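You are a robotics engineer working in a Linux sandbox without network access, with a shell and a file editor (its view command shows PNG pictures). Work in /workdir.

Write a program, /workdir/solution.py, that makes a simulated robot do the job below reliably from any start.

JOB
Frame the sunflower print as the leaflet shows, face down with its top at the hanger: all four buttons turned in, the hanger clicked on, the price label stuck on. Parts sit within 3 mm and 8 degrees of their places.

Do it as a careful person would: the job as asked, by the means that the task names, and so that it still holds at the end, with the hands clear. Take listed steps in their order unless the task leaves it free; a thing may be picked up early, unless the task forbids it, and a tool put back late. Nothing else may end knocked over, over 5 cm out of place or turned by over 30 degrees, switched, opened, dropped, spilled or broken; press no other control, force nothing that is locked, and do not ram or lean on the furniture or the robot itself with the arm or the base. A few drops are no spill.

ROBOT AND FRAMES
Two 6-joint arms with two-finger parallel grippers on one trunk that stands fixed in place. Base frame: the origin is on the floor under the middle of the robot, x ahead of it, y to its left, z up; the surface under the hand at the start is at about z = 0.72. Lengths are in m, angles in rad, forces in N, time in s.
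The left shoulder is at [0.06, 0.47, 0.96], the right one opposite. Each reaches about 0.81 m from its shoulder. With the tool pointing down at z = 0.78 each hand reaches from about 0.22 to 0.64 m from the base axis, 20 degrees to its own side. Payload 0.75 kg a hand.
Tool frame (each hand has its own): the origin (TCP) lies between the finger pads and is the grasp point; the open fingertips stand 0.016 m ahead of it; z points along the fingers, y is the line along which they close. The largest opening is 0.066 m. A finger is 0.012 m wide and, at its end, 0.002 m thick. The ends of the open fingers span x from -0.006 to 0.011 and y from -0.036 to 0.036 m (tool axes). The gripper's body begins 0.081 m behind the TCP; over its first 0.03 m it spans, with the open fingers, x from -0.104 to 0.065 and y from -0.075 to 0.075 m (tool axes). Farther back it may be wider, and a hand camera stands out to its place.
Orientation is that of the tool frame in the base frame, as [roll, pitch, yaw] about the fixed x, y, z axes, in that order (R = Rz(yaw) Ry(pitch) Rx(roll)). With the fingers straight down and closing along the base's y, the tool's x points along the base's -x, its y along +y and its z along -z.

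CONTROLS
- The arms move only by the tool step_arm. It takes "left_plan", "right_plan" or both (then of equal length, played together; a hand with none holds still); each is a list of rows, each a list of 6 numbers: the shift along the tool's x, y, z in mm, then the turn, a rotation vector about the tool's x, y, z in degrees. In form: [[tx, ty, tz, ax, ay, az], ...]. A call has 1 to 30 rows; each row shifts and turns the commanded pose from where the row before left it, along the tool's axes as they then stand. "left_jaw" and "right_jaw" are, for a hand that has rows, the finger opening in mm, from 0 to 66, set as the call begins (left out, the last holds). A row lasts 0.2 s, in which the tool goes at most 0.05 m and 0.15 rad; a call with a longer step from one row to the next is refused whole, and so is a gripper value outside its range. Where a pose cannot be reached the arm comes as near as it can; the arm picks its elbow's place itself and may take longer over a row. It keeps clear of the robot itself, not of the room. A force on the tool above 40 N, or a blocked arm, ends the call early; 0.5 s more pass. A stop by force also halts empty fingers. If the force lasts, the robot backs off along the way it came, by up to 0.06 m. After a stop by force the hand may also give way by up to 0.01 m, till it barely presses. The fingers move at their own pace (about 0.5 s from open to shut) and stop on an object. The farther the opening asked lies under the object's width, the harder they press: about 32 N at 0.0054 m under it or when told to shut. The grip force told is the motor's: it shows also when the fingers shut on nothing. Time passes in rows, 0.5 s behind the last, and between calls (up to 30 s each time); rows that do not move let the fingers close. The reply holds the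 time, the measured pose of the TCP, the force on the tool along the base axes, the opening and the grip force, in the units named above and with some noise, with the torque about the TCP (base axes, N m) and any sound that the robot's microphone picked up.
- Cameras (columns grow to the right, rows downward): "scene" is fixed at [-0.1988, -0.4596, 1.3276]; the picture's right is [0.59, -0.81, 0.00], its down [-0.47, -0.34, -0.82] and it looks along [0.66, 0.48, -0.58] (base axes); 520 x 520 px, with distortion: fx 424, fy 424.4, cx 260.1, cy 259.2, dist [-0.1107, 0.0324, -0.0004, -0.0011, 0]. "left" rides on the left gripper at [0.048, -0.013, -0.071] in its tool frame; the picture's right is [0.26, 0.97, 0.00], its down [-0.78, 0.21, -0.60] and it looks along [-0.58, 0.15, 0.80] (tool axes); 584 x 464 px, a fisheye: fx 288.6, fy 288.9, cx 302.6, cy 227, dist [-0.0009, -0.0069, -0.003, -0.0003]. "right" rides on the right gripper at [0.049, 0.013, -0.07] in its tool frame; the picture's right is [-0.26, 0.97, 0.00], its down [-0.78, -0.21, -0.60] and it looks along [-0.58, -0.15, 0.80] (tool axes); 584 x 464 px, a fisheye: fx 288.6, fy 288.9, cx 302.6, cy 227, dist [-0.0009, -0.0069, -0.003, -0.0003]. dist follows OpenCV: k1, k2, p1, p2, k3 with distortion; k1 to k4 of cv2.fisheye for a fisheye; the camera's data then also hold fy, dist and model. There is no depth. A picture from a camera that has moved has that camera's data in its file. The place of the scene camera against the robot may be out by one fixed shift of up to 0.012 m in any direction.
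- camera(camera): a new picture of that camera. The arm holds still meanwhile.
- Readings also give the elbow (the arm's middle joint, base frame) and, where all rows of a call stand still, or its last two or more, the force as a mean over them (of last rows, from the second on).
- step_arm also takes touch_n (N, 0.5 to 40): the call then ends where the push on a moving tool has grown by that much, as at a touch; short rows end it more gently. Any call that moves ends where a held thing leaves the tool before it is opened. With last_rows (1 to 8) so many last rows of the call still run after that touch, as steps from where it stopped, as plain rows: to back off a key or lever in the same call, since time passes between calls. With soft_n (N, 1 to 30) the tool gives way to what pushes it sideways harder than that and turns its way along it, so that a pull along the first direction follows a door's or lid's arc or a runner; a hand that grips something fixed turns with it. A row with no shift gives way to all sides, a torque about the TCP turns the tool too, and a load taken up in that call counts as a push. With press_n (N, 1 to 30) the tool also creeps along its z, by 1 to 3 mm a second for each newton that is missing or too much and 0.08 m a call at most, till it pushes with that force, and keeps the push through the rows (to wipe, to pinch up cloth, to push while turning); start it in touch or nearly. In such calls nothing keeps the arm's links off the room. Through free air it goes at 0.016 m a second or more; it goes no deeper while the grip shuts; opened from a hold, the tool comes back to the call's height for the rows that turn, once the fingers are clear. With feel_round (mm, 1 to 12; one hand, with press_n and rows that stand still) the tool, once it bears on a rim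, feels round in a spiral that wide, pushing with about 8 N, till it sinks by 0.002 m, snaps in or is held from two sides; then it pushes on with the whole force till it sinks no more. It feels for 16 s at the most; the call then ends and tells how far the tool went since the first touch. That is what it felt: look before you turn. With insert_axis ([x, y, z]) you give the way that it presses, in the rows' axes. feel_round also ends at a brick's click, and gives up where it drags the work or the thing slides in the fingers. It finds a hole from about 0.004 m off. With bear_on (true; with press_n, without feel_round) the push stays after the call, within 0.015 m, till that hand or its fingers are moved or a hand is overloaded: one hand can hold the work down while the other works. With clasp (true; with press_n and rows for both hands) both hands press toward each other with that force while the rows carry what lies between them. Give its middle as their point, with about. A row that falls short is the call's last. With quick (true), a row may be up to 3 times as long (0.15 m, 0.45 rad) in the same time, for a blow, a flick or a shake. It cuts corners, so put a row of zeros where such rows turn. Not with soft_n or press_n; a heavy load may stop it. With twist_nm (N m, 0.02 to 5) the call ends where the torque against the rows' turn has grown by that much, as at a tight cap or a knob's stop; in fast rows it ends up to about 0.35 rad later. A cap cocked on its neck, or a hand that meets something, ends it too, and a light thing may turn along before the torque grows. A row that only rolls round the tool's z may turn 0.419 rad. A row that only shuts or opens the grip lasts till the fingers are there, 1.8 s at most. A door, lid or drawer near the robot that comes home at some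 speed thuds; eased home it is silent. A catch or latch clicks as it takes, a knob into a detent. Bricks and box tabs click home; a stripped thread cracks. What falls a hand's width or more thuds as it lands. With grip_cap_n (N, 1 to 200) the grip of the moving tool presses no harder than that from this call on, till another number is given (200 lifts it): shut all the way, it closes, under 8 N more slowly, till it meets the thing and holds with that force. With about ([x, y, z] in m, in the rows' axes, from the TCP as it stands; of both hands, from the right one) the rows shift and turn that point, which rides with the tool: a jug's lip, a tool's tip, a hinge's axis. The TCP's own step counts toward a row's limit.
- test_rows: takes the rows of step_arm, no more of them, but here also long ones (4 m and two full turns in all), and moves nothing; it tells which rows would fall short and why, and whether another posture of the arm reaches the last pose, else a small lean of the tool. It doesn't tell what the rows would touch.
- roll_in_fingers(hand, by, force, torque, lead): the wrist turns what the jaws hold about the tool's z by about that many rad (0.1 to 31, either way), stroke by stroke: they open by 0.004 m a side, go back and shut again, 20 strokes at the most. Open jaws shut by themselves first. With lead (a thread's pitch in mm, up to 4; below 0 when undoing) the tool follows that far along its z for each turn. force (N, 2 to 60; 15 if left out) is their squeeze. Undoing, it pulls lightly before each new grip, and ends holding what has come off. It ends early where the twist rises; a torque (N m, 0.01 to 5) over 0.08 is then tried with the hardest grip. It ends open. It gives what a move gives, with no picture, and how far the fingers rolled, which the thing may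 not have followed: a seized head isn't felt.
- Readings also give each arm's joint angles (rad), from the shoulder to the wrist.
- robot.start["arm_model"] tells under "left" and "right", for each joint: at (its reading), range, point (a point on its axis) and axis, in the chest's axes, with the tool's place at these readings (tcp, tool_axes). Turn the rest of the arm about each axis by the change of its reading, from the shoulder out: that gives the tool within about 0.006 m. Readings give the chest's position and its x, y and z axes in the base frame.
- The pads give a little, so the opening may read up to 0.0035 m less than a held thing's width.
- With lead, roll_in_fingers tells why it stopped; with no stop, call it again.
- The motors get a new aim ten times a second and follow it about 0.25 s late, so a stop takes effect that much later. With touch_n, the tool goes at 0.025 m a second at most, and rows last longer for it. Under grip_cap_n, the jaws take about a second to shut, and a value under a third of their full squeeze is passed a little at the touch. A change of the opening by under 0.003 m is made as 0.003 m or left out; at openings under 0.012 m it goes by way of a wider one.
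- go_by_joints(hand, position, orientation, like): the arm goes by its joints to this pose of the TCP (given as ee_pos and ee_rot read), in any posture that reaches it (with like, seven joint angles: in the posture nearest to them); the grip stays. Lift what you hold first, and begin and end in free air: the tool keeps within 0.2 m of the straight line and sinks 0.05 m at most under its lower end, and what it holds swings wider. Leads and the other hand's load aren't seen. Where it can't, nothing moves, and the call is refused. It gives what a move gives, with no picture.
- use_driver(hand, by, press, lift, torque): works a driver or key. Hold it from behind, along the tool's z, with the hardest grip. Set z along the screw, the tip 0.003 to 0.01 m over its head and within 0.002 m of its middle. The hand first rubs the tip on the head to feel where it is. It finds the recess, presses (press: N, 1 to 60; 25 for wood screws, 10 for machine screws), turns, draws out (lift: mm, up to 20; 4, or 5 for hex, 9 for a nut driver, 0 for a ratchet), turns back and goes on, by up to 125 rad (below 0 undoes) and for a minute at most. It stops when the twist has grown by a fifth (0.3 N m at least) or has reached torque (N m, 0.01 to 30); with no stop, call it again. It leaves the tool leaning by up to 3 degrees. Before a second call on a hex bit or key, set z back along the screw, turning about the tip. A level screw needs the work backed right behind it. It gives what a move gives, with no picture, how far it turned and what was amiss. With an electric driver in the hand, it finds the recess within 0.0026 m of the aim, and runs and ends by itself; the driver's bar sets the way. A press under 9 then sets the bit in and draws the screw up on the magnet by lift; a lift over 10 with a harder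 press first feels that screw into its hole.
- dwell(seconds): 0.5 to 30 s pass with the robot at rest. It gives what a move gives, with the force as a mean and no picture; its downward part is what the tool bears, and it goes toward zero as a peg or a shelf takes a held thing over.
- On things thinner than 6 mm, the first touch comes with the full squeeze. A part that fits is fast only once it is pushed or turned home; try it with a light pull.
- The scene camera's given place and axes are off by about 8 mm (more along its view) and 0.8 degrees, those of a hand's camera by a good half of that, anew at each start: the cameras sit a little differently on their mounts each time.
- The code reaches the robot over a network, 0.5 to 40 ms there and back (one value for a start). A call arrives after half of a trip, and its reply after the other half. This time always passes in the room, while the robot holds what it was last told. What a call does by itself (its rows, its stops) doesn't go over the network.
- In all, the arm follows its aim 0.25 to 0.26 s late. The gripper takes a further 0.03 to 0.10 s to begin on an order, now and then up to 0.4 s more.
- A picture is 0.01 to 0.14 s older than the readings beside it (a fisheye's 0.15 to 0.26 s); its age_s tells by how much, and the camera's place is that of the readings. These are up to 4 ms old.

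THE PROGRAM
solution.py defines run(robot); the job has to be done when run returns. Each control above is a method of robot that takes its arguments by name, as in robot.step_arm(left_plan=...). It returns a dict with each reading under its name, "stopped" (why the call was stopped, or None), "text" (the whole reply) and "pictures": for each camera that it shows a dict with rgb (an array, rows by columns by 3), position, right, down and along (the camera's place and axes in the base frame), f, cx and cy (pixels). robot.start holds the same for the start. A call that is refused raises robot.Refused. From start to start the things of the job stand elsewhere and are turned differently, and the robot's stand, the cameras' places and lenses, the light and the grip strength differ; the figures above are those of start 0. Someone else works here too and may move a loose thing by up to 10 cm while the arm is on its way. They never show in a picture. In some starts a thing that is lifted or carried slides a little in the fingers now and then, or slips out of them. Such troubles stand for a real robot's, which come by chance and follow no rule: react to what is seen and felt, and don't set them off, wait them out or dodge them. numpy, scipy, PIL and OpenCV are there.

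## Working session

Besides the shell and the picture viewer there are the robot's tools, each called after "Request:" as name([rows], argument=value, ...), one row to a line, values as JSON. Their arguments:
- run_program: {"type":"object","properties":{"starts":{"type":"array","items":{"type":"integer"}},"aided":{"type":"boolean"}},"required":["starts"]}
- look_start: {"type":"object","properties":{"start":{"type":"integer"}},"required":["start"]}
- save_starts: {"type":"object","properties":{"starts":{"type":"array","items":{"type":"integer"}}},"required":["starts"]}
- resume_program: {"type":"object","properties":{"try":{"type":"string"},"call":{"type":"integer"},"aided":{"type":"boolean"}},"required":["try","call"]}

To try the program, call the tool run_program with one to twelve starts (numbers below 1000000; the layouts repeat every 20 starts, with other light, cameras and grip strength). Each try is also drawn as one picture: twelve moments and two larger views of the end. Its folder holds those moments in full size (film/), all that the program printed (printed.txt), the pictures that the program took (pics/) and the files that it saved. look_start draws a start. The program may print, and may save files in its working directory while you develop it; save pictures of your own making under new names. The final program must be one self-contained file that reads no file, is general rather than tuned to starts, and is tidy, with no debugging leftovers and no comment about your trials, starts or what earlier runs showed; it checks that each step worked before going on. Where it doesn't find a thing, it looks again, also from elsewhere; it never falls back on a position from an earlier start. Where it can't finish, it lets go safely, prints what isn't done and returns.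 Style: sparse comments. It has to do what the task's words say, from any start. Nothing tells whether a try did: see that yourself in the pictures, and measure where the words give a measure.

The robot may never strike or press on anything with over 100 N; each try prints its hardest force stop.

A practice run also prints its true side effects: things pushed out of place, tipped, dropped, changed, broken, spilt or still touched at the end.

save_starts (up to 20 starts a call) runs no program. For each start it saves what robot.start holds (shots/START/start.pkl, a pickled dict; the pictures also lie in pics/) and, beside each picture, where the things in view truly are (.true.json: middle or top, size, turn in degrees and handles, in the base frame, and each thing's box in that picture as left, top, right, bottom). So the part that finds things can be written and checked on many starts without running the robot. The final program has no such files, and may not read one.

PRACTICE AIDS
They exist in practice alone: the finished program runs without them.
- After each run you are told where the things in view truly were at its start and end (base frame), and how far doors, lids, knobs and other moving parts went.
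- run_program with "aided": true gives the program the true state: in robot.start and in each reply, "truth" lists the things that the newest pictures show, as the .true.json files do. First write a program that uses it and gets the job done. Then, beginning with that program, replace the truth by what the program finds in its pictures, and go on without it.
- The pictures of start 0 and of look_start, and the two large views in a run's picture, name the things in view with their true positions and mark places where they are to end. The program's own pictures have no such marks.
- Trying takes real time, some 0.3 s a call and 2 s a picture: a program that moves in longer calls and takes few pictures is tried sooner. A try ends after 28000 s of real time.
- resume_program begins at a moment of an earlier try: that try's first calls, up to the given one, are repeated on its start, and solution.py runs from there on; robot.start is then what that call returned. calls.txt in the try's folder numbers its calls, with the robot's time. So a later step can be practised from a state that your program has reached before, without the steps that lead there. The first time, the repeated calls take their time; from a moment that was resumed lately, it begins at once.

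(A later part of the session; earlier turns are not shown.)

```bash
cd /workdir && cat src/e_job.py
```

```text
# ---------------------------------------------------------------- finding things and moving the frame

FILLING, HANGING, LABELLING = (flat(x, y, -90 * DEG) for x, y in ((0.405, 0), (0.48, -0.005), (0.465, -0.01)))
FACING = np.arange(-150, -29, 6) * DEG
LOOSE = np.repeat([0.02, 0.1], 3)
SNUG = np.repeat([5 * MM, 0.02], 3)


class Job:
    def __init__(self, robot):
        self.frame = Frame()
        self.unseen = Thing('unseen part of the table', [block(150, 900, -600, 600, 0, 165),
                                                        block(620, 900, -330, 350, 0, 275)], flat(0, 0, 0))
        self.sheets = [Sheet('glass pane', 2, (-1, 1, 0), glass_tint, laid=(-0.7, 1, 0)),
                       Sheet('window mat', 2, (-0.3, 0, 1), mat_tint, (68, 114)),
                       Print('sunflower print', 2, (-0.5, 0, 1), print_tint),
                       Sheet('backing board', 3, (0.6, -1, 0), backing_tint, laid=(0.8, -0.1, -0.7))]
        self.buttons = [Button('bottom', -10, 85.8, 180), Button('top', 41.8, -85.8, 0),
                        Button('right', 60.6, -12, 90), Button('left', -60.6, 12, -90)]
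        self.hanger, self.label, self.feeder, self.leaflet = Hanger(), Label(), Feeder(), Leaflet()
        things = [self.frame, self.unseen, self.hanger, self.feeder, self.leaflet, *self.sheets]
        things += [sheet.holder for sheet in self.sheets]
        self.left, self.right = self.arms = [Arm(robot, side, things) for side in ('left', 'right')]
        self.left.other, self.right.other = self.right, self.left

    @property
    def empty_hands(self):
        return [arm for arm in self.arms if not arm.load]


def best(options, what):
    """The option with the highest merit, which comes first in each; none will do whose merit is not above zero."""
    merit, *choice = max(options, key=lambda option: option[0])
    note('best', what, merit)
    if merit <= 0:
        raise Trouble('the %s is out of reach' % what)
    return choice


def withdraw(job):
    """Back both hands out of the work, empty ones with open fingers, and take them aside."""
    for arm in job.arms:
        if arm.pose[2, 3] < TABLE + 0.2:
            with suppress(Trouble):
                if not arm.load:
                    arm.grip(min(arm.gap + 0.015, OPEN))
                arm.line(shift(z=0.03) @ arm.pose @ shift(z=0 if arm.load else -0.02), free=False)
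    for arm in job.arms:
        with suppress(Trouble):
            arm.park()


def sight_frame(frame, view, radius, yaws):
    """Measure the frame from one view; tells whether it was seen well enough for the calibration."""
    before = frame.pose
    score, frame.pose = search(frame, [view], frame.centre, radius, yaws, 4 * MM)
    share = fit(frame, [view], LOOSE, (12, 8, 5, 3, 2, 1.5))
    note('sight', view.arm.side, score, share, frame.centre)
    if score < 0.5 or share < 0.65 or not view.sees(view.project(apply(frame.pose, frame.PLATE))).any():
        frame.pose = before
    return frame.pose is not before


def learn_arm(job, arm, sightings):
    """Look at the frame from many sides, to learn the arm's errors and where its fingers are. Returns the views."""
    frame, views, good = job.frame, [], 0
    for side, rise, roll in ((140, 65, 1), (95, 55, 2.4), (90, 75, 0), (175, 55, 0.8), (150, 75, -1),
                             (120, 60, 1.5), (160, 60, 0), (110, 70, 0.5)):
        arm.travel(arm.vantage(frame.centre, side * DEG * arm.sign, rise * DEG, 0.28, -roll * arm.sign), OPEN)
        views.append(arm.look())
        swing, radius = (8, 0.06) if good else (88, 0.2)
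        if sight_frame(frame, views[-1], radius, yaw_of(frame.pose) + np.arange(-swing, swing + 1, 4) * DEG):
            sightings.append((arm, views[-1].raw, inv(views[-1].pose) @ frame.pose, frame.firmness))
            calibrate(job.arms, sightings, frame)
            good += 1
        if good == 5:
            break
    if good < 3:
        raise Trouble('the frame was not found')
    arm.outline = finger_mount(arm, views)
    if calibrate(job.arms, sightings, frame) > 9:
        raise Trouble('the frame did not keep its place while it was measured')
    return views


def look_around(arm):
    views = []
    for x, y, side, rise in ((0.5, 0.32, 175, 50), (0.55, 0.3, 140, 55), (0.34, 0.25, 170, 80)):
        arm.travel(arm.vantage(np.array([x, y * arm.sign, 0.76]), side * DEG * arm.sign, rise * DEG, 0.3), OPEN)
        views.append(arm.look())
    arm.park()
    return views


def locate(thing, views):
    thing.stand(search(thing, views, (0.52, 0), (0.3, 0.5), FACING, 5 * MM)[1])
    note('stock', thing.name, thing.centre, yaw_of(thing.pose) / DEG)


def plate_shows(frame, T, views):
    """How bright the hanger's plate would be in the views if the frame lay like that."""
    plate = apply(T, outline(corners(36, 6, frame.TOP, -91.6))[0])
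    pixels = [view.project(plate) for view in views]
    seen = [sample(view.colours()[0], uv)[view.sees(uv)] for view, uv in zip(views, pixels)]
    return np.median(np.concatenate(seen + [[0]]))


def survey(job):
    """Calibrate both arms and find roughly where the upright things stand."""
    frame, views, sightings = job.frame, [], []
    frame.pose = flat(0.43, 0, -90 * DEG)
    for arm in job.arms:
        arm.forget()
        arm.sync()
    job.right.park()
    for arm in job.arms:
        views += learn_arm(job, arm, sightings) + look_around(arm)
    for view in views:
        view.place()
    for thing in (*job.sheets, job.feeder, job.leaflet):
        locate(thing, views)
    frame.stand(max((frame.pose @ turn(Z * half) for half in (0, np.pi)), key=lambda T: plate_shows(frame, T, views)))
    job.unseen.known = False


def overlook(job, arm, margin=0.02):
    frame = job.frame
    arm.travel(arm.vantage(apply(frame.pose, outline(corners(151, 150, 16, 25), 0.02)[0]),
                           yaw_of(frame.pose) + (90 + 70 * arm.sign) * DEG, 68 * DEG, 0.18, margin=margin), OPEN)


def seek_frame(frame, views, radius, swing, blockers=()):
    """How well the frame's colours are found in the views, and two guesses of its place: by them, and by its edges."""
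    yaws = yaw_of(frame.pose) + np.arange(-swing, swing + 1, 4) * DEG
    score, found = search(frame, views, frame.centre, radius, yaws, 3 * MM, 0.1)
    frame.pose = found
    fit(frame, views, SNUG, (40, 28, 18, 12), blockers)
    return score, [found, frame.pose]


def spot_frame(frame, view, radius=0.03, swing=20):
    """Measure the frame near where it was; tells whether it was seen."""
    before, fits = frame.pose, []
    score, found = seek_frame(frame, [view], radius, swing)
    for frame.pose in (before, *found):
        fits.append((fit(frame, [view], SNUG, (12, 8, 5, 3, 2, 1.5)), frame.pose))
    share, frame.pose = max(fits, key=lambda option: option[0])
    note('frame', score, [round(float(f[0]), 2) for f in fits], frame.centre / MM, yaw_of(frame.pose) / DEG)
    keep(view, [frame])
    if score < 0.55 or share < 0.3:
        frame.pose = before
    return frame.pose is not before


def find_frame(job, arm):
    frame = job.frame
    for side, distance, radius, swing in ((160, 0.22, 0.05, 20), (140, 0.3, 0.14, 60), (100, 0.34, 0.2, 60)):
        edge = apply(frame.pose, outline(corners(151, 201, 16), 0.03)[0])
        arm.travel(arm.vantage(edge, side * DEG * arm.sign, 68 * DEG, distance), OPEN)
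        view = arm.look()
        if spot_frame(frame, view, radius, swing):
            return view
    raise Trouble('the frame was not found')


def check_frame(job, arm):
    view = arm.look()
    if not spot_frame(job.frame, view):
        raise Trouble('the frame is no longer where it was')
    return view


def move_frame(job, goal):
    """Take the frame by a side rail and slide it to the goal."""
    frame, options = job.frame, []
    z = max(7.5, frame.floor / MM + 0.5)
    for arm, x, y, lean, half in itertools.product(job.empty_hands, (-63.5, 63.5), (-48, 48), (0, -20, 20), (1, -1)):
        hold = facing(heading(np.pi / 2, (lean - 90) * DEG), X * half, MM * np.array([x, y, z])) @ shift(*-TIP)
        poses = [shift(z=h) @ T @ hold for T in (frame.pose, goal) for h in (0.06, 0)]
        options.append((arm.ease(poses, [frame], 0.045, margin=0.004) * (1 - abs(lean) / 100), arm, hold))
    arm, hold = best(options, frame.name)
    arm.other.park()
    arm.travel(arm.joints(shift(z=0.06) @ frame.pose @ hold), OPEN)
    check_frame(job, arm)
    for height in (0.022, 0):
        arm.line(shift(z=height) @ frame.pose @ hold, 0.008, 0.045)
        arm.settle(shift(z=height) @ frame.pose @ hold, within=MM, tries=5)
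    arm.grip(0.015)
    if arm.gap > 0.018:
        arm.line(shift(z=2 * MM) @ goal @ hold, free=False)
        frame.pose = goal
    arm.grip(0.045)
    arm.line(shift(z=0.06) @ arm.pose)
    return arm


def slide(job, thing, spots, goal):
    """Slide a thing to the goal with both fingertips, set behind it or pressed on it at one of the spots.
    A spot's y points the way that the fingers push."""
    options = []
    for arm, (spot, merit), half, lean in itertools.product(job.empty_hands, spots, (1, -1), range(0, 51, 10)):
        touch = spot @ turn(X * lean * DEG) @ facing(-Z, X * half)
        touch = touch @ shift(*-lowest(touch))
        poses = [shift(z=h) @ T @ touch for T in (thing.pose, goal) for h in (0.04, 0)]
        options.append((arm.ease(poses, [thing], 0.056, margin=-4 * MM) * merit * (1 - lean / 70), arm, touch))
    arm, touch = best(options, thing.name)
    arm.other.park()
    arm.travel(arm.joints(shift(z=0.04) @ thing.pose @ touch), OPEN)
    if thing is job.frame:
        check_frame(job, arm)
    stages = (thing.pose, 6), (thing.pose, -7), (goal, -7), (goal, 40)
    start, down, there, away = (shift(z=h * MM) @ T @ touch for T, h in stages)
    arm.line(start, jaw=0.056)
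    arm.settle(start, within=1.5 * MM, tries=4)
    arm.through(between([start, down, there], 0.004), free=False)
    thing.pose = goal
    arm.line(away)
    return arm


def push_frame(job, goal):
    """Push the full frame, whose rails can no longer be gripped, from the side that faces away from the goal.
    Its far side is out of reach, so toward the robot it is towed instead."""
    way = change(job.frame.pose, goal)
    sides = [turn(Z * k * np.pi / 2) @ shift(0, -out * MM, 16 * MM) for k, out in enumerate((109, 84, 109, 84))]
    side = max(sides, key=lambda T: T[:3, 1] @ way[:3])
    if (job.frame.pose @ side)[0, 1] < -0.7:
        return tow_frame(job, goal)
    spot = side @ shift(x=0.022 * np.clip(way[5] / (10 * DEG), -1, 1))
    return slide(job, job.frame, [(spot, 1)], goal @ shift(*7 * MM * side[:3, 1]))


def place_frame(job, goal, off, turned):
    """Bring the frame to a working place, unless it is within so many mm and degrees of it."""
    frame = job.frame
    for _ in range(6):
        way = change(frame.pose, goal)
        if length(way[:2]) < off * MM and abs(way[5]) < turned * DEG:
            return
        arm = push_frame(job, goal) if frame.filled == job.sheets else move_frame(job, goal)
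        find_frame(job, arm)
        arm.park()
    raise Trouble('the frame did not come to its working place')


def dab(job, spots, jaw, forces):
    """Press on spots of the frame with both fingertips, which stand apart along its width."""
    frame, options = job.frame, []
    for arm, lean, half in itertools.product(job.arms, (0, 15, 25, 35, 45), (1, -1)):
        touch = turn(X * lean * DEG) @ facing(-Z, X * half)
        touch = touch @ shift(*-lowest(touch))
        poses = [frame.pose @ shift(*spot + Z * h) @ touch for spot in spots for h in (0.04, 0)]
        options.append((arm.ease(poses, [frame], jaw, margin=0) * (1 - lean / 50), arm, touch))
    arm, touch = best(options, 'spot to press')
    arm.other.park()
    arm.travel(arm.joints(frame.pose @ shift(*spots[0] + Z * 0.04) @ touch), OPEN)
    check_frame(job, arm)
    for spot in spots:
        above, down = (frame.pose @ shift(*spot + Z * h) @ touch for h in (8 * MM, -1.5 * MM))
        arm.line(above, 0.006, jaw)
        arm.settle(above, within=MM, tries=4)
        arm.line(down, 0.003, free=False)
        arm.press(forces)
        note('dab', ROBOT[0].prev[arm.side + '_ft_force'], change(down, arm.pose)[:3] / MM, arm.snapped)
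        arm.line(above, 0.004, free=False)
    arm.line(shift(z=0.035) @ above)
    return arm
```

```bash
cd /workdir && cat src/f_sheets.py src/g_buttons.py
```

```text
# ---------------------------------------------------------------- the four sheets

SLOPE, STEEP, CANT = 30 * DEG, 60 * DEG, 35 * DEG
CHUTE, PINCHED = 44 * MM, 0.35 * MM
CARRIED = [4 * MM, 4 * MM, 1.5 * MM, 0.02, 0.015, 0.05]
HELD = [2 * MM, 2 * MM, 0.15 * MM, 0.002, 0.002, 0.03]
ASTRAY = [(0, 0, 0, 0), (0, -4, 0, 3), (0, -10, 0, 3), (0, -10, 0, 6), (0, -17, 0, 6),
          (-6, -4, -4, 3), (6, -4, 4, 3), (-12, -4, -6, 3), (12, -4, 6, 3)]
SLID = [about(60 * MM * Y, Z * angle * DEG) @ shift(y=y * MM) for angle in (0, 4, -4, 8, -8) for y in (0, -7, -14, -21)][1:]


def laying(frame, sheet, side=1, offset=(0, 0, 0), slope=SLOPE, roll=0.0):
    """The sheet's pose on the frame, raised about its far corner on that side from where it is to lie."""
    z = frame.floor
    corner = np.array([51 * MM * side, 76 * MM, z])
    return (shift(*offset) @ about(corner, Y * roll * side) @ about(corner, -X * slope)
            @ shift(z=z + sheet.thickness / 2) @ turn(X * np.pi))


def release(arm, frame, grip):
    """Poses of the open hand in which a sheet's near edge slides down the lower finger and off its tip.
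    The finger is canted, so that the edge runs on its corner and does not catch on the pad."""
    far, lower = np.array([0, 76.3 * MM, frame.floor]), np.sign(grip[1, 2])
    tip, upper = TIP + Y * lower * CHUTE / 2, TIP - Y * lower * CHUTE / 2

    def hand(slope, pitch, cant):
        edge = far + 0.152 * heading(-np.pi / 2, slope)
        return (shift(*edge) @ turn(X * (np.pi - pitch)) @ shift(0, -76 * MM, -CHUTE / 2) @ inv(grip)
                @ about(tip, -Z * lower * cant))

    options, slopes = [], np.array([5, 25]) * DEG
    for cant, liking in ((CANT, 4 * MM), (-CANT, 0)):
        least = np.interp((frame.TOP + 5) * MM, [apply(hand(slope, STEEP, cant), tip)[2] for slope in slopes], slopes)
        way = [hand(*step) for step in np.linspace((SLOPE - CHUTE / 0.3, SLOPE, 0), (least, STEEP, cant), 14)]
        way = [frame.pose @ T for T in way + [shift(y=-0.032) @ way[-1]]]
        headroom = apply(hand(0, STEEP, cant), upper)[2]
        options.append((passable([arm.joints(T) for T in way]) + headroom + liking, way))
    return best(options, 'frame')[0]


def find_sheet(job, sheet):
    sheet.stand(sheet.holder.pose)
    for rise, distance, lost in ((40, 0.2, False), (50, 0.28, False), (60, 0.36, False), (50, 0.28, True)):
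        if lost:
            locate(sheet, look_around(job.left) + look_around(job.right))
        arm = job.left if sheet.centre[1] > 0 else job.right
        arm.other.park()
        rim = apply(sheet.pose, outline(corners(*sheet.SIZE, 0), 0.03)[0])
        arm.travel(arm.vantage(rim, yaw_of(sheet.pose) - np.pi / 2, rise * DEG, distance), OPEN)
        view = arm.look()
        before, fits = sheet.holder.pose, []
        for guess in (before, search(sheet, [view], sheet.centre, 0.12, FACING, 4 * MM, 0.7)[1]):
            sheet.stand(guess)
            share = fit(sheet, [view], [0.02, 0.004, 0.02, 0.02, 0.15, 0.02], (12, 8, 5, 3, 2), [sheet.holder])
            fits.append((share, sheet.pose))
        share, sheet.pose = max(fits, key=lambda option: option[0])
        note('find', sheet.name, [round(f[0], 2) for f in fits], sheet.centre, yaw_of(sheet.pose) / DEG)
        tr(sheet.name)
        keep(view, [sheet])
        if share > 0.7:
            sheet.holder.pose = flat(*apply(sheet.pose, -82 * MM * Y)[:2], yaw_of(sheet.pose))
            return
        sheet.stand(before)
    raise Trouble('the %s was not found' % sheet.name)


def drawn_near(sheet, tip, drag=0.0):
    """The sheet's pose with its holder tipped and slid toward the robot."""
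    return sheet.pose @ shift(z=drag * MM) @ about(MM * np.array([0, -82, 34]), X * tip * DEG)


def plan_grasp(job, sheet):
    """An arm and its way to the sheet's top edge. A sheet too far off is tipped into reach and stood up nearer,
    since it would jam in a tilted holder."""
    leans = [(tip, lean) for tip in range(0, 37, 3) for lean in range(0, 2 * tip + 1, 3)]
    options, deeper = [(0,)], 0 if sheet.window else 14 * MM
    for arm, skew, half in itertools.product(job.arms, (0, 15, -15), (1, -1)):
        hold = shift(y=72 * MM - deeper) @ turn(Z * skew * DEG) @ facing(-Y, Z * half) @ shift(-TIP[0])

        def reached(poses):
            return all(leeway(arm.joints(T)) > 0.02 for T in poses)

        def tipping(tip, lean):
            arc = [drawn_near(sheet, tip * (1 - s)) @ about(76 * MM * Y, X * lean * DEG * s) @ shift(y=deeper * s) @ hold
                   for s in np.linspace(0, 1, tip // 2 + 1)[::-1]]
            return [arc[0] @ shift(z=-0.05)] + arc

        def lifting(tip, drag):
            return [drawn_near(sheet, min(tip, 3), drag) @ shift(y=h) @ hold for h in (0, 0.035 + deeper)]

        tip, lean = next((option for option in leans if reached(tipping(*option))), (None, None))
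        drag = next((drag for drag in range(0, 150, 6) if tip is not None and reached(lifting(tip, drag))), None)
        if drag is None:
            continue
        draw = [drawn_near(sheet, *step) @ hold for step in np.linspace((tip, 0), (min(tip, 3), drag), 1 + drag // 5)]
        way = tipping(tip, lean), draw[1:], lifting(tip, drag)[1]
        lay = [job.frame.pose @ laying(job.frame, sheet, offset=Z * h) @ hold for h in (0.03, 0)]
        ease = min(arm.ease([*way[0][:2], draw[0], draw[-1], way[2]], [sheet], 0.04),
                   arm.ease(lay + release(arm, job.frame, inv(hold))[::7], [job.frame, sheet], 0.02, margin=0))
        if ease > 0:
            note('option', arm.side, skew, half, tip, lean, drag, ease)
            options.append((100 + 10 * ease - tip - drag / 4 - abs(skew) / 2, arm, hold, way, drag * MM))
    return best(options, sheet.name)


def take_sheet(job, sheet):
    holder = sheet.holder
    find_sheet(job, sheet)
    arm, hold, ((above, *arc), draw, lifted), drag = plan_grasp(job, sheet)
    arm.travel(arm.joints(above), 0.04, 0.012)
    arm.settle(above, within=1.5 * MM)
    arm.line(arc[0])
    if len(arc) > 1:
        arm.through(arc[:1] * 2 + arc, 0.016)
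    arm.settle(arc[-1], within=1.5 * MM, tries=4)
    arm.grip(0)
    note('gap', arm.gap / MM, change(arc[-1], arm.pose) / MM)
    if not PINCHED < arm.gap < 5 * MM:
        raise Trouble('the fingers missed the %s' % sheet.name)
    if draw:
        arm.through(draw, free=False)
    holder.home, holder.pose = holder.pose if holder.home is None else holder.home, holder.pose @ shift(y=-drag)
    arm.line(lifted, 0.005, free=False)
    trh(sheet)
    if arm.gap < PINCHED or length(change(lifted, arm.pose)[:3]) > 0.015:
        raise Trouble('the %s did not come out of its holder' % sheet.name)
    arm.load, sheet.arm, sheet.known = (sheet, inv(hold)), arm, False


def watch(job, arm, spread, slips=SLID, least=0.4):
    """Measure the frame and the held thing with both cameras, allowing for these slips of it in the fingers."""
    frame, (thing, grip) = job.frame, arm.load
    own, other = arm.look(), arm.other.look()
    before, eye, fits = frame.pose, other.pose, []
    guesses = [(before, slip) for slip in (np.eye(4), *slips)]
    thing.pose = arm.pose @ grip
    guesses += [(found, np.eye(4)) for found in seek_frame(frame, [own, other], 0.11, 20, [thing])[1]]
    for frame.pose, slip in guesses:
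        other.pose, thing.pose = eye, arm.pose @ grip @ slip
        fits.append((fit_together([frame, thing], [SNUG, spread], own, other), frame.pose, other.pose, thing.pose))
    shares, frame.pose, other.pose, thing.pose = likeliest(fits)
    note('watch', np.array(shares).round(2), (change(grip, inv(arm.pose) @ thing.pose) / MM).round(1),
         'at', (apply(inv(frame.pose), thing.centre) / MM).round(1), 'frame', (frame.centre / MM).round(1), yaw_of(frame.pose) / DEG)
    trl(thing.name)
    keep(own, [frame, thing])
    keep(other, [frame, thing])
    if shares[0] < 0.65:
        frame.pose = before
        raise Trouble('the frame is no longer where it was')
    if shares[1] < least:
        arm.load = arm.load if arm.gap > PINCHED else None
        raise Trouble('the %s is not seen in the hand' % thing.name)
    arm.load = (thing, inv(arm.pose) @ thing.pose)


def enter(job, arm, side):
    """Lower one far corner into the rebate, push it into the frame's corner, and bring the other one down."""
    frame, (sheet, _) = job.frame, arm.load
    depth = frame.TOP - frame.floor / MM
    sunk, roll = depth - 7, 0.11

    def hand(x, y, z, tilt=roll):
        return frame.pose @ laying(frame, sheet, side, MM * np.array([x * side, y, z]), roll=tilt) @ inv(arm.load[1])

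    corner = MM * np.array([51 * side, -76, 0])
    for height, within in ((depth + 3, 1.2), (max(sunk, 0) + 0.5, 0.8)):
        goal = hand(-4, -6, height)
        arm.line(goal, 0.004)
        arm.settle(goal, apply(arm.load[1], corner), within * MM)
        watch(job, arm, HELD)
    way = [hand(*step) for step in np.linspace((-4, -6, sunk, roll), (2, 1, sunk, roll), 6)[1:]]
    way += [hand(*step) for step in np.linspace((2, 1, sunk, roll), (4, 2, sunk, 0), 7)[1:]]
    way += [hand(*step) for step in np.linspace((4, 2, sunk, 0), (3.5, 3.5, min(sunk / 2, 0), 0), 3)[1:]]
    arm.through(way, free=False)
    watch(job, arm, HELD)
    edge = apply(inv(frame.pose) @ sheet.pose, corners(*sheet.SIZE, sheet.thickness / 2 / MM)[:2])
    note('entered', ((edge - Z * frame.floor) / MM).round(1).tolist())
    return edge[:, 2].max() < frame.floor + max(2.5, depth - 4) * MM


def bring_sheet(job, sheet):
    """Take the sheet and set its far edge into the rebate."""
    frame = job.frame
    place_frame(job, FILLING, 16, 10)
    if not (sheet.arm and sheet.arm.load):
        take_sheet(job, sheet)
    arm = sheet.arm
    arm.travel(arm.joints(frame.pose @ laying(frame, sheet, offset=Z * 0.035) @ inv(arm.load[1])))
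    overlook(job, arm.other, 0.03)
    watch(job, arm, CARRIED)
    side = 1 if frame.centre[1] > 0 else -1
    for side in (side, side, -side):
        try:
            if enter(job, arm, side):
                return
            note('NOT ENTERED')
        except Trouble:
            if arm.load:
                raise
            return withdraw(job)


def let_down(job, arm):
    frame, (sheet, grip) = job.frame, arm.load
    *way, out = release(arm, frame, grip)
    arm.load, sheet.contrast = None, sheet.laid
    arm.grip(CHUTE)
    arm.through(way, free=False)
    arm.line(out, 0.0015)
    arm.line(out @ shift(z=-0.06), jaw=OPEN)


def seated(job, sheet):
    """Measure the sheet on the frame with both cameras; tells whether it lies flat in the rebate."""
    frame, arm, fits = job.frame, sheet.arm, []
    rim = apply(frame.pose, outline(corners(120, 170, 16), 0.03)[0])
    arm.travel(arm.vantage(rim, yaw_of(frame.pose) + (-90 - 35 * arm.sign) * DEG, 48 * DEG, 0.2), OPEN)
    overlook(job, arm.other)
    own, other = arm.look(), arm.other.look()
    seat, spread = laying(frame, sheet, slope=0), np.repeat([5 * MM, 0.04], 3)
    spot_frame(frame, own)
    fit_together([frame], [SNUG], own, other)
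    for x, y, yaw, slope in ASTRAY:
        sheet.pose = frame.pose @ flat(x * MM, y * MM, yaw * DEG, 0) @ laying(frame, sheet, slope=slope * DEG)
        fits.append((fit(sheet, [own, other], spread, (10, 6, 4, 3, 2), [frame]), sheet.pose))
    sheet.pose = likeliest(fits)[1]
    shares = fit_together([frame, sheet], [SNUG, spread], own, other, (4, 3, 2, 1.5))
    miss = apply(inv(frame.pose) @ sheet.pose, corners(*sheet.SIZE, 0)) - apply(seat, corners(*sheet.SIZE, 0))
    note('inspect', np.round(shares, 2), np.round([f[0] for f in fits], 2), 'xy', (miss.mean(0)[:2] / MM).round(1), 'z', (miss[:, 2] / MM).round(1), 'frame', (frame.centre / MM).round(1))
    keep(own, [frame, sheet])
    keep(other, [frame, sheet])
    trl(sheet.name)
    if min(shares) < 0.5:
        raise Trouble('the %s does not lie on the frame' % sheet.name)
    return miss[:, 2].max() < 0.65 * (frame.TOP * MM - frame.floor)


def coax(job, sheet, outward, height):
    """Slide both fingertips over a rail, pushing the sheet's edge off it."""
    frame, arm, options = job.frame, sheet.arm, []
    wall = np.abs(outward[:2]) @ frame.REBATE / 2 * MM
    rim = apply(inv(frame.pose) @ sheet.pose, corners(*sheet.SIZE, 0))
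    edge = max(rim @ outward)
    backed = rim[rim @ outward < 0, 2].max() < frame.TOP * MM + sheet.thickness / 2 - MM
    jaw = OPEN if outward[0] else 0.046
    for half, lean in itertools.product((1, -1), (0, 10, 20, 30)):
        touch = turn(np.cross(Z, outward) * -lean * DEG) @ facing(-Z, np.cross(Z, outward) * half)
        touch = touch @ shift(*-TIP + X * 5.5 * MM * np.sign(touch[:3, 0] @ outward))
        stop = wall - (4 if backed else 1) * MM + sheet.thickness * np.tan((lean + 10) * DEG)
        steps = (edge + 5 * MM, 0.035), (edge + 5 * MM, height + MM), (stop, height), (wall + 5 * MM, 0.035)
        poses = [frame.pose @ shift(*outward * far + Z * (frame.TOP * MM + up)) @ touch for far, up in steps]
        options.append((arm.ease(poses, [frame], jaw, margin=0) * (1 - lean / 35), poses))
    above, start, end, away = best(options, sheet.name)[0]
    arm.other.park()
    arm.travel(arm.joints(above), jaw, 0.01)
    arm.line(start, 0.006)
    arm.settle(start, within=0.7 * MM)
    arm.line(end, 0.002, free=False)
    note('coax', outward, edge / MM, backed, apply(inv(frame.pose) @ arm.pose, TIP) / MM, apply(inv(frame.pose) @ end, TIP) / MM)
    arm.line(away)


def seat_sheet(job, sheet):
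    """Let the sheet down and coax it until it lies flat."""
    frame, heights = job.frame, [0, -1, 0.5, -2, 0, -1, 1]
    sides, urge = np.array([X, -X, Y, -Y]), np.array([3.0, 3.0, 1.0, 1.0])
    if sheet.arm.load:
        checkpoint(job, 'entered%d' % len(frame.filled))
        let_down(job, sheet.arm)
    while not seated(job, sheet):
        if not heights:
            raise Trouble('the %s did not sink into the frame' % sheet.name)
        rim = apply(inv(frame.pose) @ sheet.pose, corners(*sheet.SIZE, 0))
        over = (rim @ sides.T).max(0) - np.repeat(frame.REBATE, 2) / 2 * MM
        raised = (rim[:, 2] - rim[:, 2].mean()) @ (rim @ sides.T > 0)
        k = ((over + 0.3 * raised) * urge).argmax()
        urge[k] /= 2
        coax(job, sheet, sides[k], heights.pop(0) * MM)
    frame.filled.append(sheet)


def put_back(job, sheet):
    """Slide a holder that was drawn near back toward its place."""
    holder, arm = sheet.holder, sheet.arm
    if length(holder.centre - holder.home[:3, 3]) < 0.028:
        return
    for _ in range(3):
        arm.other.park()
        top = apply(holder.pose, corners(124, 68, 22))
        arm.travel(arm.vantage(top, yaw_of(holder.pose) - np.pi / 2, 60 * DEG, 0.22), OPEN)
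        yaws = yaw_of(holder.pose) + np.arange(-24, 25, 1.5) * DEG
        view = arm.look()
        score, found = search(holder, [view], holder.centre, 0.035, yaws, 1.5 * MM)
        way = change(found, holder.home)
        note('holder', score, found[:2, 3], yaw_of(found) / DEG, 'way', way[:2] / MM, way[5] / DEG)
        trh(sheet)
        keep(view, [])
        if score < 0.3:
            raise Trouble('the %s was not found' % holder.name)
        holder.pose = found
        if length(way[:2]) < 0.036 and abs(way[5]) < 20 * DEG:
            return
        spots = [(shift(0, y * MM, z * MM), merit) for y, z, merit in ((-42, 19, 1), (16, 22, 0.6), (-18, 22, 0.4))]
        slide(job, holder, spots, holder.home @ shift(y=-0.014))
    raise Trouble('the %s did not slide back' % holder.name)


# ---------------------------------------------------------------- the buttons

TURNED, ENOUGH = 94 * DEG, 86 * DEG
AJAR, BEARING = 19 * MM, 9 * MM


def button_angle(frame, button, view):
    """Measure the button; tells how far it is turned in."""
    seat, angles = frame.pose @ button.seat, np.arange(-21, 112, 3) * DEG
    tab = MM * np.array([(x, y, 1.5) for x in (8, 11, 14, 17) for y in (-2.5, 0, 2.5)]
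                        + [(x, 0, z) for x in (9, 12, 15) for z in (5, 9)])
    uv = view.project(np.array([apply(seat @ turn(Z * angle), tab) for angle in angles]))
    score = (sample(brass(view.colours()), uv) * view.sees(uv)).mean(1)
    button.pose = seat @ turn(Z * np.average(angles, weights=np.maximum(score - 0.7 * score.max(), 0) + 1e-9))
    share = fit(button, [view], [2 * MM, 2 * MM, 0.3 * MM, 0.002, 0.002, 0.2], (8, 5, 3, 2, 2))
    note('button', button.name, score.max(), share, yaw_of(inv(seat) @ button.pose) / DEG, 'true', ROBOT[0].truth.get(button.name.replace('button', 'turn button'), {}).get('now'))
    if score.max() < 0.4 or share < 0.5:
        raise Trouble('the %s is not seen' % button.name)
    button.angle = yaw_of(inv(seat) @ button.pose)
    return button.angle


def fin_holds():
    """The hand's poses on a button, closing on its fin, each with its merit."""
    for half, lean in itertools.product((1, -1), (0, 15, -15, 25, -25, 35, -35)):
        hold = shift((12 - lean / 15) * MM, 0, 3.5 * MM) @ turn(Y * lean * DEG) @ facing(-Z, Y * half)
        yield hold @ shift(*-TIP) @ shift(z=-5 * MM * abs(np.sin(lean * DEG))), 1 - abs(lean) / 55


def over_button(job, arm, button, hold, angle):
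    """Bring the hand above a button that is thought to stand at this angle, and measure it."""
    arm.travel(arm.joints(shift(z=0.04) @ job.frame.pose @ button.seat @ turn(Z * angle) @ hold), OPEN)
    button_angle(job.frame, button, check_frame(job, arm))


def pinch_fin(arm, goal):
    """Tells whether the fingers have shut on nothing wider than the fin."""
    for height in (0.012, 0):
        arm.line(shift(z=height) @ goal, 0.005, AJAR)
        arm.settle(shift(z=height) @ goal, within=MM, tries=5)
    arm.grip(0)
    note('fin', arm.gap / MM)
    return arm.gap < 0.01


def leave_fin(arm):
    arm.grip(max(AJAR, arm.gap + 4 * MM))
    arm.line(shift(z=0.04) @ arm.pose)


def tow_frame(job, goal):
    """Draw the frame toward the robot by the fin of its top button, which that pull can only turn farther in."""
    frame, button, options = job.frame, job.buttons[1], []
    for arm, (hold, merit) in itertools.product(job.empty_hands, fin_holds()):
        grip = button.seat @ turn(Z * button.angle) @ hold
        poses = [shift(z=h) @ T @ grip for T in (frame.pose, goal) for h in (0.04, 0)]
        options.append((arm.ease(poses, [frame], AJAR, margin=0) * merit, arm, hold))
    arm, hold = best(options, frame.name)
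    arm.other.park()
    over_button(job, arm, button, hold, button.angle)
    if pinch_fin(arm, button.pose @ hold):
        arm.line(goal @ inv(frame.pose) @ button.pose @ hold, 0.005, free=False)
        frame.pose = goal
    leave_fin(arm)
    return arm


def turn_button(job, button):
    """Pinch the button's fin and turn it about its rivet, bearing down so that the frame stays."""
    frame, options = job.frame, []
    place_frame(job, FILLING, 45, 35)
    for arm, (hold, merit) in itertools.product(job.arms, fin_holds()):
        arc = [frame.pose @ button.seat @ turn(Z * angle) @ hold for angle in np.linspace(0, TURNED, 5)]
        poses = [shift(z=0.04) @ arc[0], *arc, shift(z=0.04) @ arc[-1]]
        options.append((arm.ease(poses, [frame], AJAR, margin=0) * merit, arm, hold))
    arm, hold = best(options, button.name)
    arm.other.park()
    over_button(job, arm, button, hold, 0)
    for more in (0, 3 * DEG, 6 * DEG, 9 * DEG):
        if button.angle > ENOUGH:
            break
        if pinch_fin(arm, button.pose @ hold):
            steps = np.linspace(0, TURNED + more - button.angle, 4 + int((TURNED - button.angle) / (6 * DEG)))
            arm.through([button.pose @ flat(0, 0, step, -BEARING) @ hold for step in (0, 0, *steps)], free=False)
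        else:
            hold = shift(z=2 * MM) @ hold
        leave_fin(arm)
        over_button(job, arm, button, hold, np.pi / 2)
    arm.park()
    if button.angle <= ENOUGH:
        raise Trouble('the %s did not turn in' % button.name)
```

```bash
cd /workdir && cat src/z_run.py dev/dbg.py dev/full.py; cat t85.py; cat lib.py
```

```text
# ---------------------------------------------------------------- the whole job

def attempt(job, step, *things):
    """Do a step. If it goes wrong, draw back, look where the frame is now, and do it again."""
    for tries_left in (3, 2, 1, 0):
        try:
            return step(job, *things)
        except (Trouble, ValueError, IndexError, np.linalg.LinAlgError) as trouble:
            note('TROUBLE', step.__name__, trouble, '' if isinstance(trouble, Trouble) else traceback.format_exc())
            if not tries_left:
                raise Trouble(trouble) from trouble
            print('Trying again, since %s.' % trouble)
        withdraw(job)
        if job.frame.known:
            with suppress(Trouble):
                find_frame(job, job.empty_hands[0])
            withdraw(job)


def look_over(job):
    """Look at the finished frame with each camera, and see to any button that does not show as turned in."""
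    frame, hanger, doubtful, hung = job.frame, job.hanger, list(job.buttons), False
    for arm in job.arms:
        view = find_frame(job, arm)
        arm.park()
        hanger.pose = frame.pose @ SEAT
        hung |= fit(hanger, [view], np.repeat([MM, 0.02], 3)) > 0.3
        note('hung', hung, fit(hanger, [view], np.repeat([MM, 0.02], 3)))
        for button in doubtful[:]:
            with suppress(Trouble):
                if button_angle(frame, button, view) > ENOUGH - 2 * DEG:
                    doubtful.remove(button)
    for button in doubtful:
        turn_button(job, button)
    if not hung:
        raise Trouble('the hanger is not seen on the frame')


def let_go(job):
    """Lower whatever is held until it rests, open the fingers and take the hands aside."""
    for arm in job.arms:
        if arm.load:
            with suppress(Trouble):
                thing, grip = arm.load
                if thing in job.sheets:
                    arm.travel(arm.joints(job.frame.pose @ laying(job.frame, thing, offset=Z * 0.035) @ inv(grip)))
                    arm.line(shift(z=-0.032) @ arm.pose, free=False)
                    let_down(job, arm)
                elif thing is job.hanger:
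                    lay_hanger(job, arm, thing.home)
                else:
                    arm.travel(arm.joints(shift(z=0.03) @ arm.source))
                    arm.line(arm.source, free=False)
            arm.load = None
    withdraw(job)


def agenda(job):
    """The steps in their order: what each is part of, what does it, and what that is given."""
    steps = [('finding the parts', survey), ('squaring the frame', place_frame, FILLING, 12, 5)]
    for sheet in job.sheets:
        laid = 'laying in the ' + sheet.name
        steps += [(laid, bring_sheet, sheet), (laid, seat_sheet, sheet), ('tidying up', put_back, sheet)]
    steps += [('turning in the ' + button.name, turn_button, button) for button in job.buttons]
    steps += [('clicking on the hanger', step) for step in (set_hanger, click_hanger)]
    steps += [('sticking on the label', step) for step in (set_label, press_label, check_label)]
    return steps + [('the last check', look_over)]


def run(robot):
    job = Job(robot)
    steps = agenda(job)
    for k, (_, step, *things) in enumerate(steps):
        try:
            attempt(job, step, *things)
            checkpoint(job, 'step%d' % k)
        except Trouble as trouble:
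            if step is put_back:
                print('Going on, though %s.' % trouble)
                withdraw(job)
                continue
            let_go(job)
            print('Stopped, since %s. Not done: %s.' % (trouble, ', '.join(dict.fromkeys(s[0] for s in steps[k:]))))
            return
    print('The print is framed.')


# ---- development only
import pickle, time
np.set_printoptions(precision=4, suppress=True, linewidth=170)
LOGF = []
def note(*a):
    t = ' '.join('%.3f' % x if isinstance(x, (float, np.floating)) else str(x) for x in a)
    LOGF.append(t)
    if ROBOT: ROBOT[0].flush(t)
    else: print(t)
ROBOT = []
class Spy:
    def __init__(s, robot):
        s.r = robot; s.start = robot.start; s.Refused = robot.Refused; s.calls = 0; s.truth = {}; s.last = robot.start; s.t = robot.start.get('time', 0); s.f = open('notes.txt', 'w'); ROBOT[:] = [s]; s.take(robot.start)
    def flush(s, t): s.f.write('[%d %.0fs] %s\n' % (s.calls, s.t, t)); s.f.flush()
    def take(s, r):
        s.t = r.get('time', s.t)
        for th in r.get('truth') or []:
            n = th['name']
            if n == 'sheet holder':
                near = [k for k, t in s.truth.items() if k.startswith(n) and length(np.subtract(t['centre'], th['centre'])[:2]) < 0.05]
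                n = near[0] if near else n + str(len(s.truth))
            old = s.truth.get(n)
            if old and length(np.subtract(old['centre'], th['centre'])) > 0.012 and 'button' not in n: s.flush('  moved %s %s %s -> %s %s tilt %s' % (n, old['centre'], old.get('yaw'), th['centre'], th.get('yaw'), th.get('tilt'))) if hasattr(s, 'f') else 0
            s.truth[n] = th
    def __getattr__(s, n):
        f = getattr(s.r, n)
        def g(*a, **k):
            r = f(*a, **k); s.calls += 1; s.take(r)
            if n != 'camera': s.prev, s.last = s.last, r
            if r.get('stopped'): s.flush('STOPPED ' + str(r['stopped'])[:150])
            if 'out of reach' in r.get('text', '') and n != 'test_rows': s.flush('SHORT ' + r['text'][r['text'].index('out of reach'):][:150])
            for l in r.get('text', '').splitlines():
                if l.startswith('heard'): s.flush('SOUND ' + l[:100])
            return r
        return g
def tr(*names):
    for n in names:
        t = ROBOT[0].truth.get(n)
        note('  truth', n, t and {k: t[k] for k in ('centre', 'yaw', 'tilt', 'foot_top_z', 'now') if k in t})
class Pk(pickle.Pickler):
    def persistent_id(s, o):
        if isinstance(o, Spy): return 'robot'
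        if isinstance(o, (type, type(note))) and globals().get(o.__name__) is o and o.__module__ == Spy.__module__: return 'c:' + o.__name__
    def reducer_override(s, o):
        if globals().get(type(o).__name__) is type(o) and type(o).__module__ == Spy.__module__:
            d = dict(o.__dict__)
            if isinstance(o, View): d['rgb'] = np.clip(d['rgb'].round(), 0, 255).astype(np.uint8) if d['arm'] is None else d['rgb'].astype(np.float16)
            import copyreg
            return copyreg._reconstructor, (type(o), object, None), d
        return NotImplemented
class Upk(pickle.Unpickler):
    def persistent_load(s, p): return (ROBOT[0] if ROBOT else None) if p == 'robot' else globals()[p[2:]]
def dump(o, name):
    with open(name + '.pkl', 'wb') as f: Pk(f).dump(o)
    if ROBOT: note('dumped', name)
def undump(path):
    return Upk(open(path, 'rb')).load()
def fix(views):
    for v in views: v.rgb = v.rgb.astype(np.float32)
    return views
LAGS = []
_play = Arm.play
def play(self, aims, jaw=None):
    q0 = self.q; r = _play(self, aims, jaw)
    LAGS.append((self.side, q0, np.array(aims), self.q, ROBOT[0].last.get(self.side + '_ft_force') if ROBOT else 0)); return r
Arm.play = play
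import copy
KEPT = []
def keep(view, things):
    v = copy.copy(view); v.arm = None
    KEPT.append((v, [copy.copy(t) for t in things], len(LOGF)))
    for t in KEPT[-1][1]:
        if hasattr(t, 'filled'): t.filled = list(t.filled)
def checkpoint(job, name):
    dump((job, ROBOT[0].calls, ROBOT[0].truth), name)
def restore(path):
    job, ROBOT[0].calls, ROBOT[0].truth = undump(path); return job
def experiment(body):
    def run(robot):
        robot = Spy(robot)
        try: body(robot)
        except Exception as e:
            note('CRASH', type(e).__name__, e, [(f.name, f.lineno) for f in traceback.extract_tb(e.__traceback__)][2:])
        finally: dump(KEPT, 'kept'); dump(LAGS, 'lags')
    return run
def trh(sheet):
    hs = [t for n, t in ROBOT[0].truth.items() if n.startswith('sheet holder')]
    if not hs: return
    t = min(hs, key=lambda t: length(np.array(t['centre'])[:2] - sheet.holder.pose[:2, 3]))
    note('  holder', t['centre'], t['yaw'], t['tilt'])
def trl(name='price label'):
    if name not in ROBOT[0].truth: return
    h, f = ROBOT[0].truth[name], ROBOT[0].truth['picture frame']
    note('  true in frame', name, (apply(inv(flat(*f['centre'][:2], f['yaw'] * DEG)), h['centre']) / MM).round(1), h['yaw'] - f['yaw'], h['tilt'], h['foot_top_z'], f['centre'], f['yaw'])
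def extra(r): return [l for l in r['text'].split('\n') if l[:4] not in ('left', 'righ', 'ches', 'time', 'stop')]
_settle = Arm.settle
def settle(self, goal, point=TIP, *a, **k):
    _settle(self, goal, point, *a, **k); note('settle', length(apply(goal, point) - apply(self.pose, point)) / MM)
Arm.settle = settle
import traceback
_run = run
@experiment
def run(robot):
    _run(robot)
    note('END')
exec(open('/workdir/lib.py').read())
import sys,collections
note=lambda *a:None
name=sys.argv[1]; cands=eval(sys.argv[2])
PA=[p for p in undump('/workdir/v/pairs.pkl') if name in p[4][1].name and p[1]=='watch']
res={c:[] for c in cands}
for r,kind,own,other,(frame,sheet),true in PA:
    fix([own,other]); F0,E0,P0=frame.pose,other.pose,sheet.pose
    d=apply(inv(P0)@F0,true*MM)
    if length(d)>4*MM: P0=P0@shift(d[0],d[1],0)
    if length(d)>30*MM: continue
    high=true[2]>75
    for c in cands:
        sheet.contrast=c; fits=[]
        for slip in (np.eye(4),*[shift(y=y*MM) for y in (-7,-14,-21,7,14)],SLID[3],SLID[7],SLID[13],SLID[17]):
            frame.pose,other.pose,sheet.pose=F0,E0,P0@slip
            s=fit_together([frame,sheet],[SNUG,CARRIED if high else HELD],own,other); fits.append((sum(s),s[1],sheet.pose))
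        cs=corners(102,152,0)
        wrong=[f[0] for f in fits[1:] if length(apply(f[2],cs)-apply(fits[0][2],cs)).max()>4*MM]
        e=apply(inv(F0),fits[0][2][:3,3])/MM-true
        res[c].append((fits[0][1],fits[0][0]-max(wrong+[1]),*e))
    own.rgb=other.rgb=None
for c in cands:
    a=np.array(res[c]); print(name,c,len(a),'share',np.percentile(a[:,0],[0,10,50]).round(2),'margin',np.sort(a[:,1])[[0,1,2,5,10]].round(2),np.median(a[:,1]).round(2),'err',a[:,2:].mean(0).round(2),a[:,2:].std(0).round(2))
import glob
for _f in sorted(glob.glob('/workdir/src/[a-z]*.py'))+['/workdir/dev/dbg.py']: exec(compile(open(_f).read(),_f,'exec'))
from tile import tile
def show(ims,cols=1,out='/workdir/v/a.png',scale=1,labels=None): tile([np.ascontiguousarray(np.clip(i,0,255).astype(np.uint8)[...,::-1]) if i.ndim==3 else np.clip(i,0,255).astype(np.uint8) for i in ims],cols,out,scale,labels)
def big(v,k=1): return cv2.resize(np.clip(v.rgb,0,255).astype(np.uint8),None,fx=k,fy=k,interpolation=cv2.INTER_CUBIC)
def draw(im,uv,col=(255,0,0),k=1):
    for u,v in uv:
        if np.isfinite(u) and abs(u)<3000 and abs(v)<3000: cv2.circle(im,(int(round(((u+.5)*k-.5)*8)),int(round(((v+.5)*k-.5)*8))),5,col,-1,cv2.LINE_AA,3)
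    return im
def over(v,things,k=2,crop=True,pad=25):
    im=big(v,k); U=[]
    for t,col in zip(things,[(255,0,0),(0,0,255),(0,255,0),(255,0,255),(0,255,255)]*3):
        eye=apply(inv(t.pose),v.pose[:3,3]); P=t.edges(eye)[0]
        if not len(P): continue
        P=P[~shadowed(P,eye,t.solids)]; uv=v.project(apply(t.pose,P)); U.append(uv); draw(im,uv[v.sees(uv)],col,k)
    if crop:
        U=np.concatenate(U); a=np.maximum((U.min(0)-pad)*k,0).astype(int); b=((U.max(0)+pad)*k).astype(int); im=im[a[1]:b[1],a[0]:b[0]]
    return im
def last(k=None,n=1):
    r=sorted(glob.glob('/workdir/runs/*_start%s'%('*' if k is None else k))); return r[-n]
```

```bash
cd /workdir && ls runs | tail -80 | tr '\n' ' '; echo; ls -la runs/122_start275 | head -40; cat t84.py; cat t83.py; cat t82.py; nproc; df -h /workdir | tail -1
```

```text
100_start220 100_start221 101_start222 101_start223 101_start224 101_start225 101_start226 101_start227 101_start228 101_start229 101_start230 101_start231 102_start209 103_start232 103_start233 103_start234 103_start235 103_start236 103_start237 103_start238 103_start239 103_start240 103_start241 104_start242 104_start243 104_start244 104_start245 104_start246 104_start247 104_start248 104_start249 104_start250 104_start251 105_start243 106_start243 107_start243 108_start243 109_start243 110_start243 111_start243 112_start243 113_start243 114_start243 115_start252 115_start253 115_start254 115_start255 115_start256 115_start257 115_start258 115_start259 115_start260 115_start261 116_start260 117_start260 118_start260 119_start260 120_start262 120_start263 120_start264 120_start265 120_start266 120_start267 120_start268 120_start269 120_start270 120_start271 121_start272 121_start273 121_start274 121_start275 121_start276 121_start277 121_start278 121_start279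 121_start280 121_start281 122_start274 122_start275 122_start278 
total 66860
drwxr-xr-x   4 agent agent     4096 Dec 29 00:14 .
drwxr-xr-x 276 agent agent    12288 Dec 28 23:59 ..
-rw-r--r--   1 agent agent     5534 Jan  1  1970 calls.txt
-rw-r--r--   1 agent agent    22369 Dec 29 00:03 entered0.pkl
-rw-r--r--   1 agent agent    22879 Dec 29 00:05 entered1.pkl
-rw-r--r--   1 agent agent    23371 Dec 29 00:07 entered2.pkl
drwxr-xr-x   2 agent agent     4096 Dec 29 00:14 film
-rw-r--r--   1 agent agent  1165308 Jan  1  1970 film.png
-rw-r--r--   1 agent agent 66620858 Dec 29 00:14 kept.pkl
-rw-r--r--   1 agent agent   161655 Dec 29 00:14 lags.pkl
-rw-r--r--   1 agent agent    17490 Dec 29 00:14 notes.txt
drwxr-xr-x   2 agent agent     4096 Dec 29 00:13 pics
-rw-r--r--   1 agent agent      475 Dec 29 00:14 printed.txt
-rw-r--r--   1 agent agent   104329 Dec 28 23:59 solution.py
-rw-r--r--   1 agent agent    21792 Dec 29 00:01 step0.pkl
-rw-r--r--   1 agent agent    21771 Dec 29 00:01 step1.pkl
-rw-r--r--   1 agent agent    23199 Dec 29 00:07 step10.pkl
-rw-r--r--   1 agent agent    22369 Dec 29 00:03 step2.pkl
-rw-r--r--   1 agent agent    22210 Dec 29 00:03 step3.pkl
-rw-r--r--   1 agent agent    22210 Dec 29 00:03 step4.pkl
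-rw-r--r--   1 agent agent    22879 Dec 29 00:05 step5.pkl
-rw-r--r--   1 agent agent    22716 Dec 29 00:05 step6.pkl
-rw-r--r--   1 agent agent    22716 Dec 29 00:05 step7.pkl
-rw-r--r--   1 agent agent    23371 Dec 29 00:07 step8.pkl
-rw-r--r--   1 agent agent    23199 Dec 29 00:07 step9.pkl
exec(open('/workdir/lib.py').read())
import sys,collections
note=lambda *a:None
PA=undump('/workdir/v/pairs.pkl')
print(collections.Counter(p[0] for p in PA))
S={}
for r,kind,own,other,(frame,sheet),true in PA:
    err=length(apply(inv(frame.pose),sheet.centre)/MM-true)
    if err>4: print('off',r,kind,sheet.name,err.round(1)); continue
    for v in (own,other):
        rgb=cv2.GaussianBlur(v.rgb.astype(np.float32),(0,0),0.8)
        T=inv(v.pose)@sheet.pose; eye=inv(T)[:3,3]; P,D,sign=sheet.edges(eye)
        if len(P)<6: continue
        C=apply(T,P); uv=v.pixels(C); keep=v.sees(uv)&~shadowed(P,eye,sheet.solids)
        along=unit(v.pixels(C+D@T[:3,:3].T*MM)-uv); ac=along[:,::-1]*(1,-1)*sign[:,None]
        if keep.sum()<6: continue
        a,b=sample(rgb,(uv+2.5*ac)[keep]),sample(rgb,(uv-2.5*ac)[keep])
        S.setdefault((sheet.name,kind),[]).append(np.c_[a,b,P[keep,:2]/MM])
S={k:np.concatenate(v) for k,v in S.items()}
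pickle.dump(S,open('/workdir/v/edgecol.pkl','wb'))
from scipy.cluster.vq import kmeans2
for k in S:
    if 'backing' not in k[0]: continue
    c,l=kmeans2(S[k][:,:6].astype(float),9,seed=1,minit='++')
    print(k)
    for i in np.argsort(-np.bincount(l)): print('  ',(l==i).sum(),c[i].round().astype(int),'far share %.2f'%(S[k][l==i,7]<-75).mean(),[round(float((c[i,:3]-c[i,3:])@w)) for w in ((0.6,-1,0),(0.75,-1,0),(0.8,-1,0),(0.9,-1,0),(0.8,-0.1,-0.7))])
exec(open('/workdir/lib.py').read())
import re
note=lambda *a:None
# gather watch pairs with truth
out=[]
for d in sorted(glob.glob('/workdir/runs/*_start*/kept.pkl')):
    r=d.split('/')[-2]
    if r[:3] not in ('090','092','105','116','122'): continue
    try: K=undump(d)
    except Exception as e: print(r,e); continue
    N=[l for l in open(d[:-8]+'notes.txt') if not re.search(r'\]\s+(moved|STOPPED|SHORT|SOUND)',l)]
    for i in range(len(K)-1):
        (v,th,n),(v2,th2,n2)=K[i],K[i+1]
        if n==n2 and len(th)==2 and isinstance(th[1],Sheet) and len(th2)==2:
            ctx=N[n-2:n+1]; kind='watch' if 'watch' in ctx[0] else 'inspect' if 'inspect' in ctx[1] else '?'
            t=ctx[1] if kind=='watch' else ctx[2]
            m=re.search(r'true in frame .*?\[([^\]]*)\]',t)
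            out.append((r,kind,v,v2,th,np.array(m.group(1).split(),float) if m else None))
    print(r,len(out))
dump(out,'/workdir/v/pairs')
import collections; print(collections.Counter((o[1],o[4][1].name,o[5] is not None) for o in out))
exec(open('/workdir/lib.py').read())
import json
note=lambda *a:print(*a)
def view(f,ref=None):
    j=json.load(open(f[:-3]+'json')); v=View.__new__(View)
    v.focal=np.array([j['f'],j.get('fy',j['f'])]); v.centre=np.array([j['cx'],j['cy']]); v.bend=np.r_[j['dist'][3::-1],1.0]
    v.rgb=cv2.imread(f)[...,::-1].astype(np.float32); v.pose=camera_pose(j)
    m=np.zeros(v.rgb.shape[:2],np.uint8); cv2.circle(m,(292,232),285,1,-1); v.free=(m>0)&(cv2.GaussianBlur(v.rgb.mean(2),(0,0),3)>0)
    px=v.rgb[v.free]+1; w=px[(px[:,2]<0.7*px[:,0])&(px[:,1]>120)&(px[:,1]>0.76*px[:,0])]
    v.rgb*=np.float32(WOOD/np.median(w,0)); return v
if __name__=='__main__':
  ims=[]
  for n in ('276_left','291_left','284_left'):
    v=view('/workdir/runs/121_start278/pics/%s.png'%n); fr=Frame(); fr.filled=[Sheet('',t,0,0) for t in (2,2,2,3)]
    fr.pose=flat(0.44,0.003,-95*DEG)
    sc,T=search(fr,[v],fr.centre,0.03,np.arange(-115,-74,4)*DEG,3*MM,0.1); fr.pose=T
    sh=fit(fr,[v],LOOSE,(20,12,8,5,3,2,1.5)); print(n,sc,sh,T[:3,3],fr.centre)
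    uv=v.project(apply(fr.pose,fr.marks()[0][fr.marks()[1]>0])); uv=uv[v.sees(uv)]
    print([np.percentile(sample(c,uv),[5,50,95]).round(2) for c in v.colours()])
    ims+=[over(v,[fr],1,crop=False),np.dstack([fr.tint(v.colours())*255]*3)]
  show(ims,4,scale=0.8)
2
/dev/vda        252G   21G   61G  26% /
```

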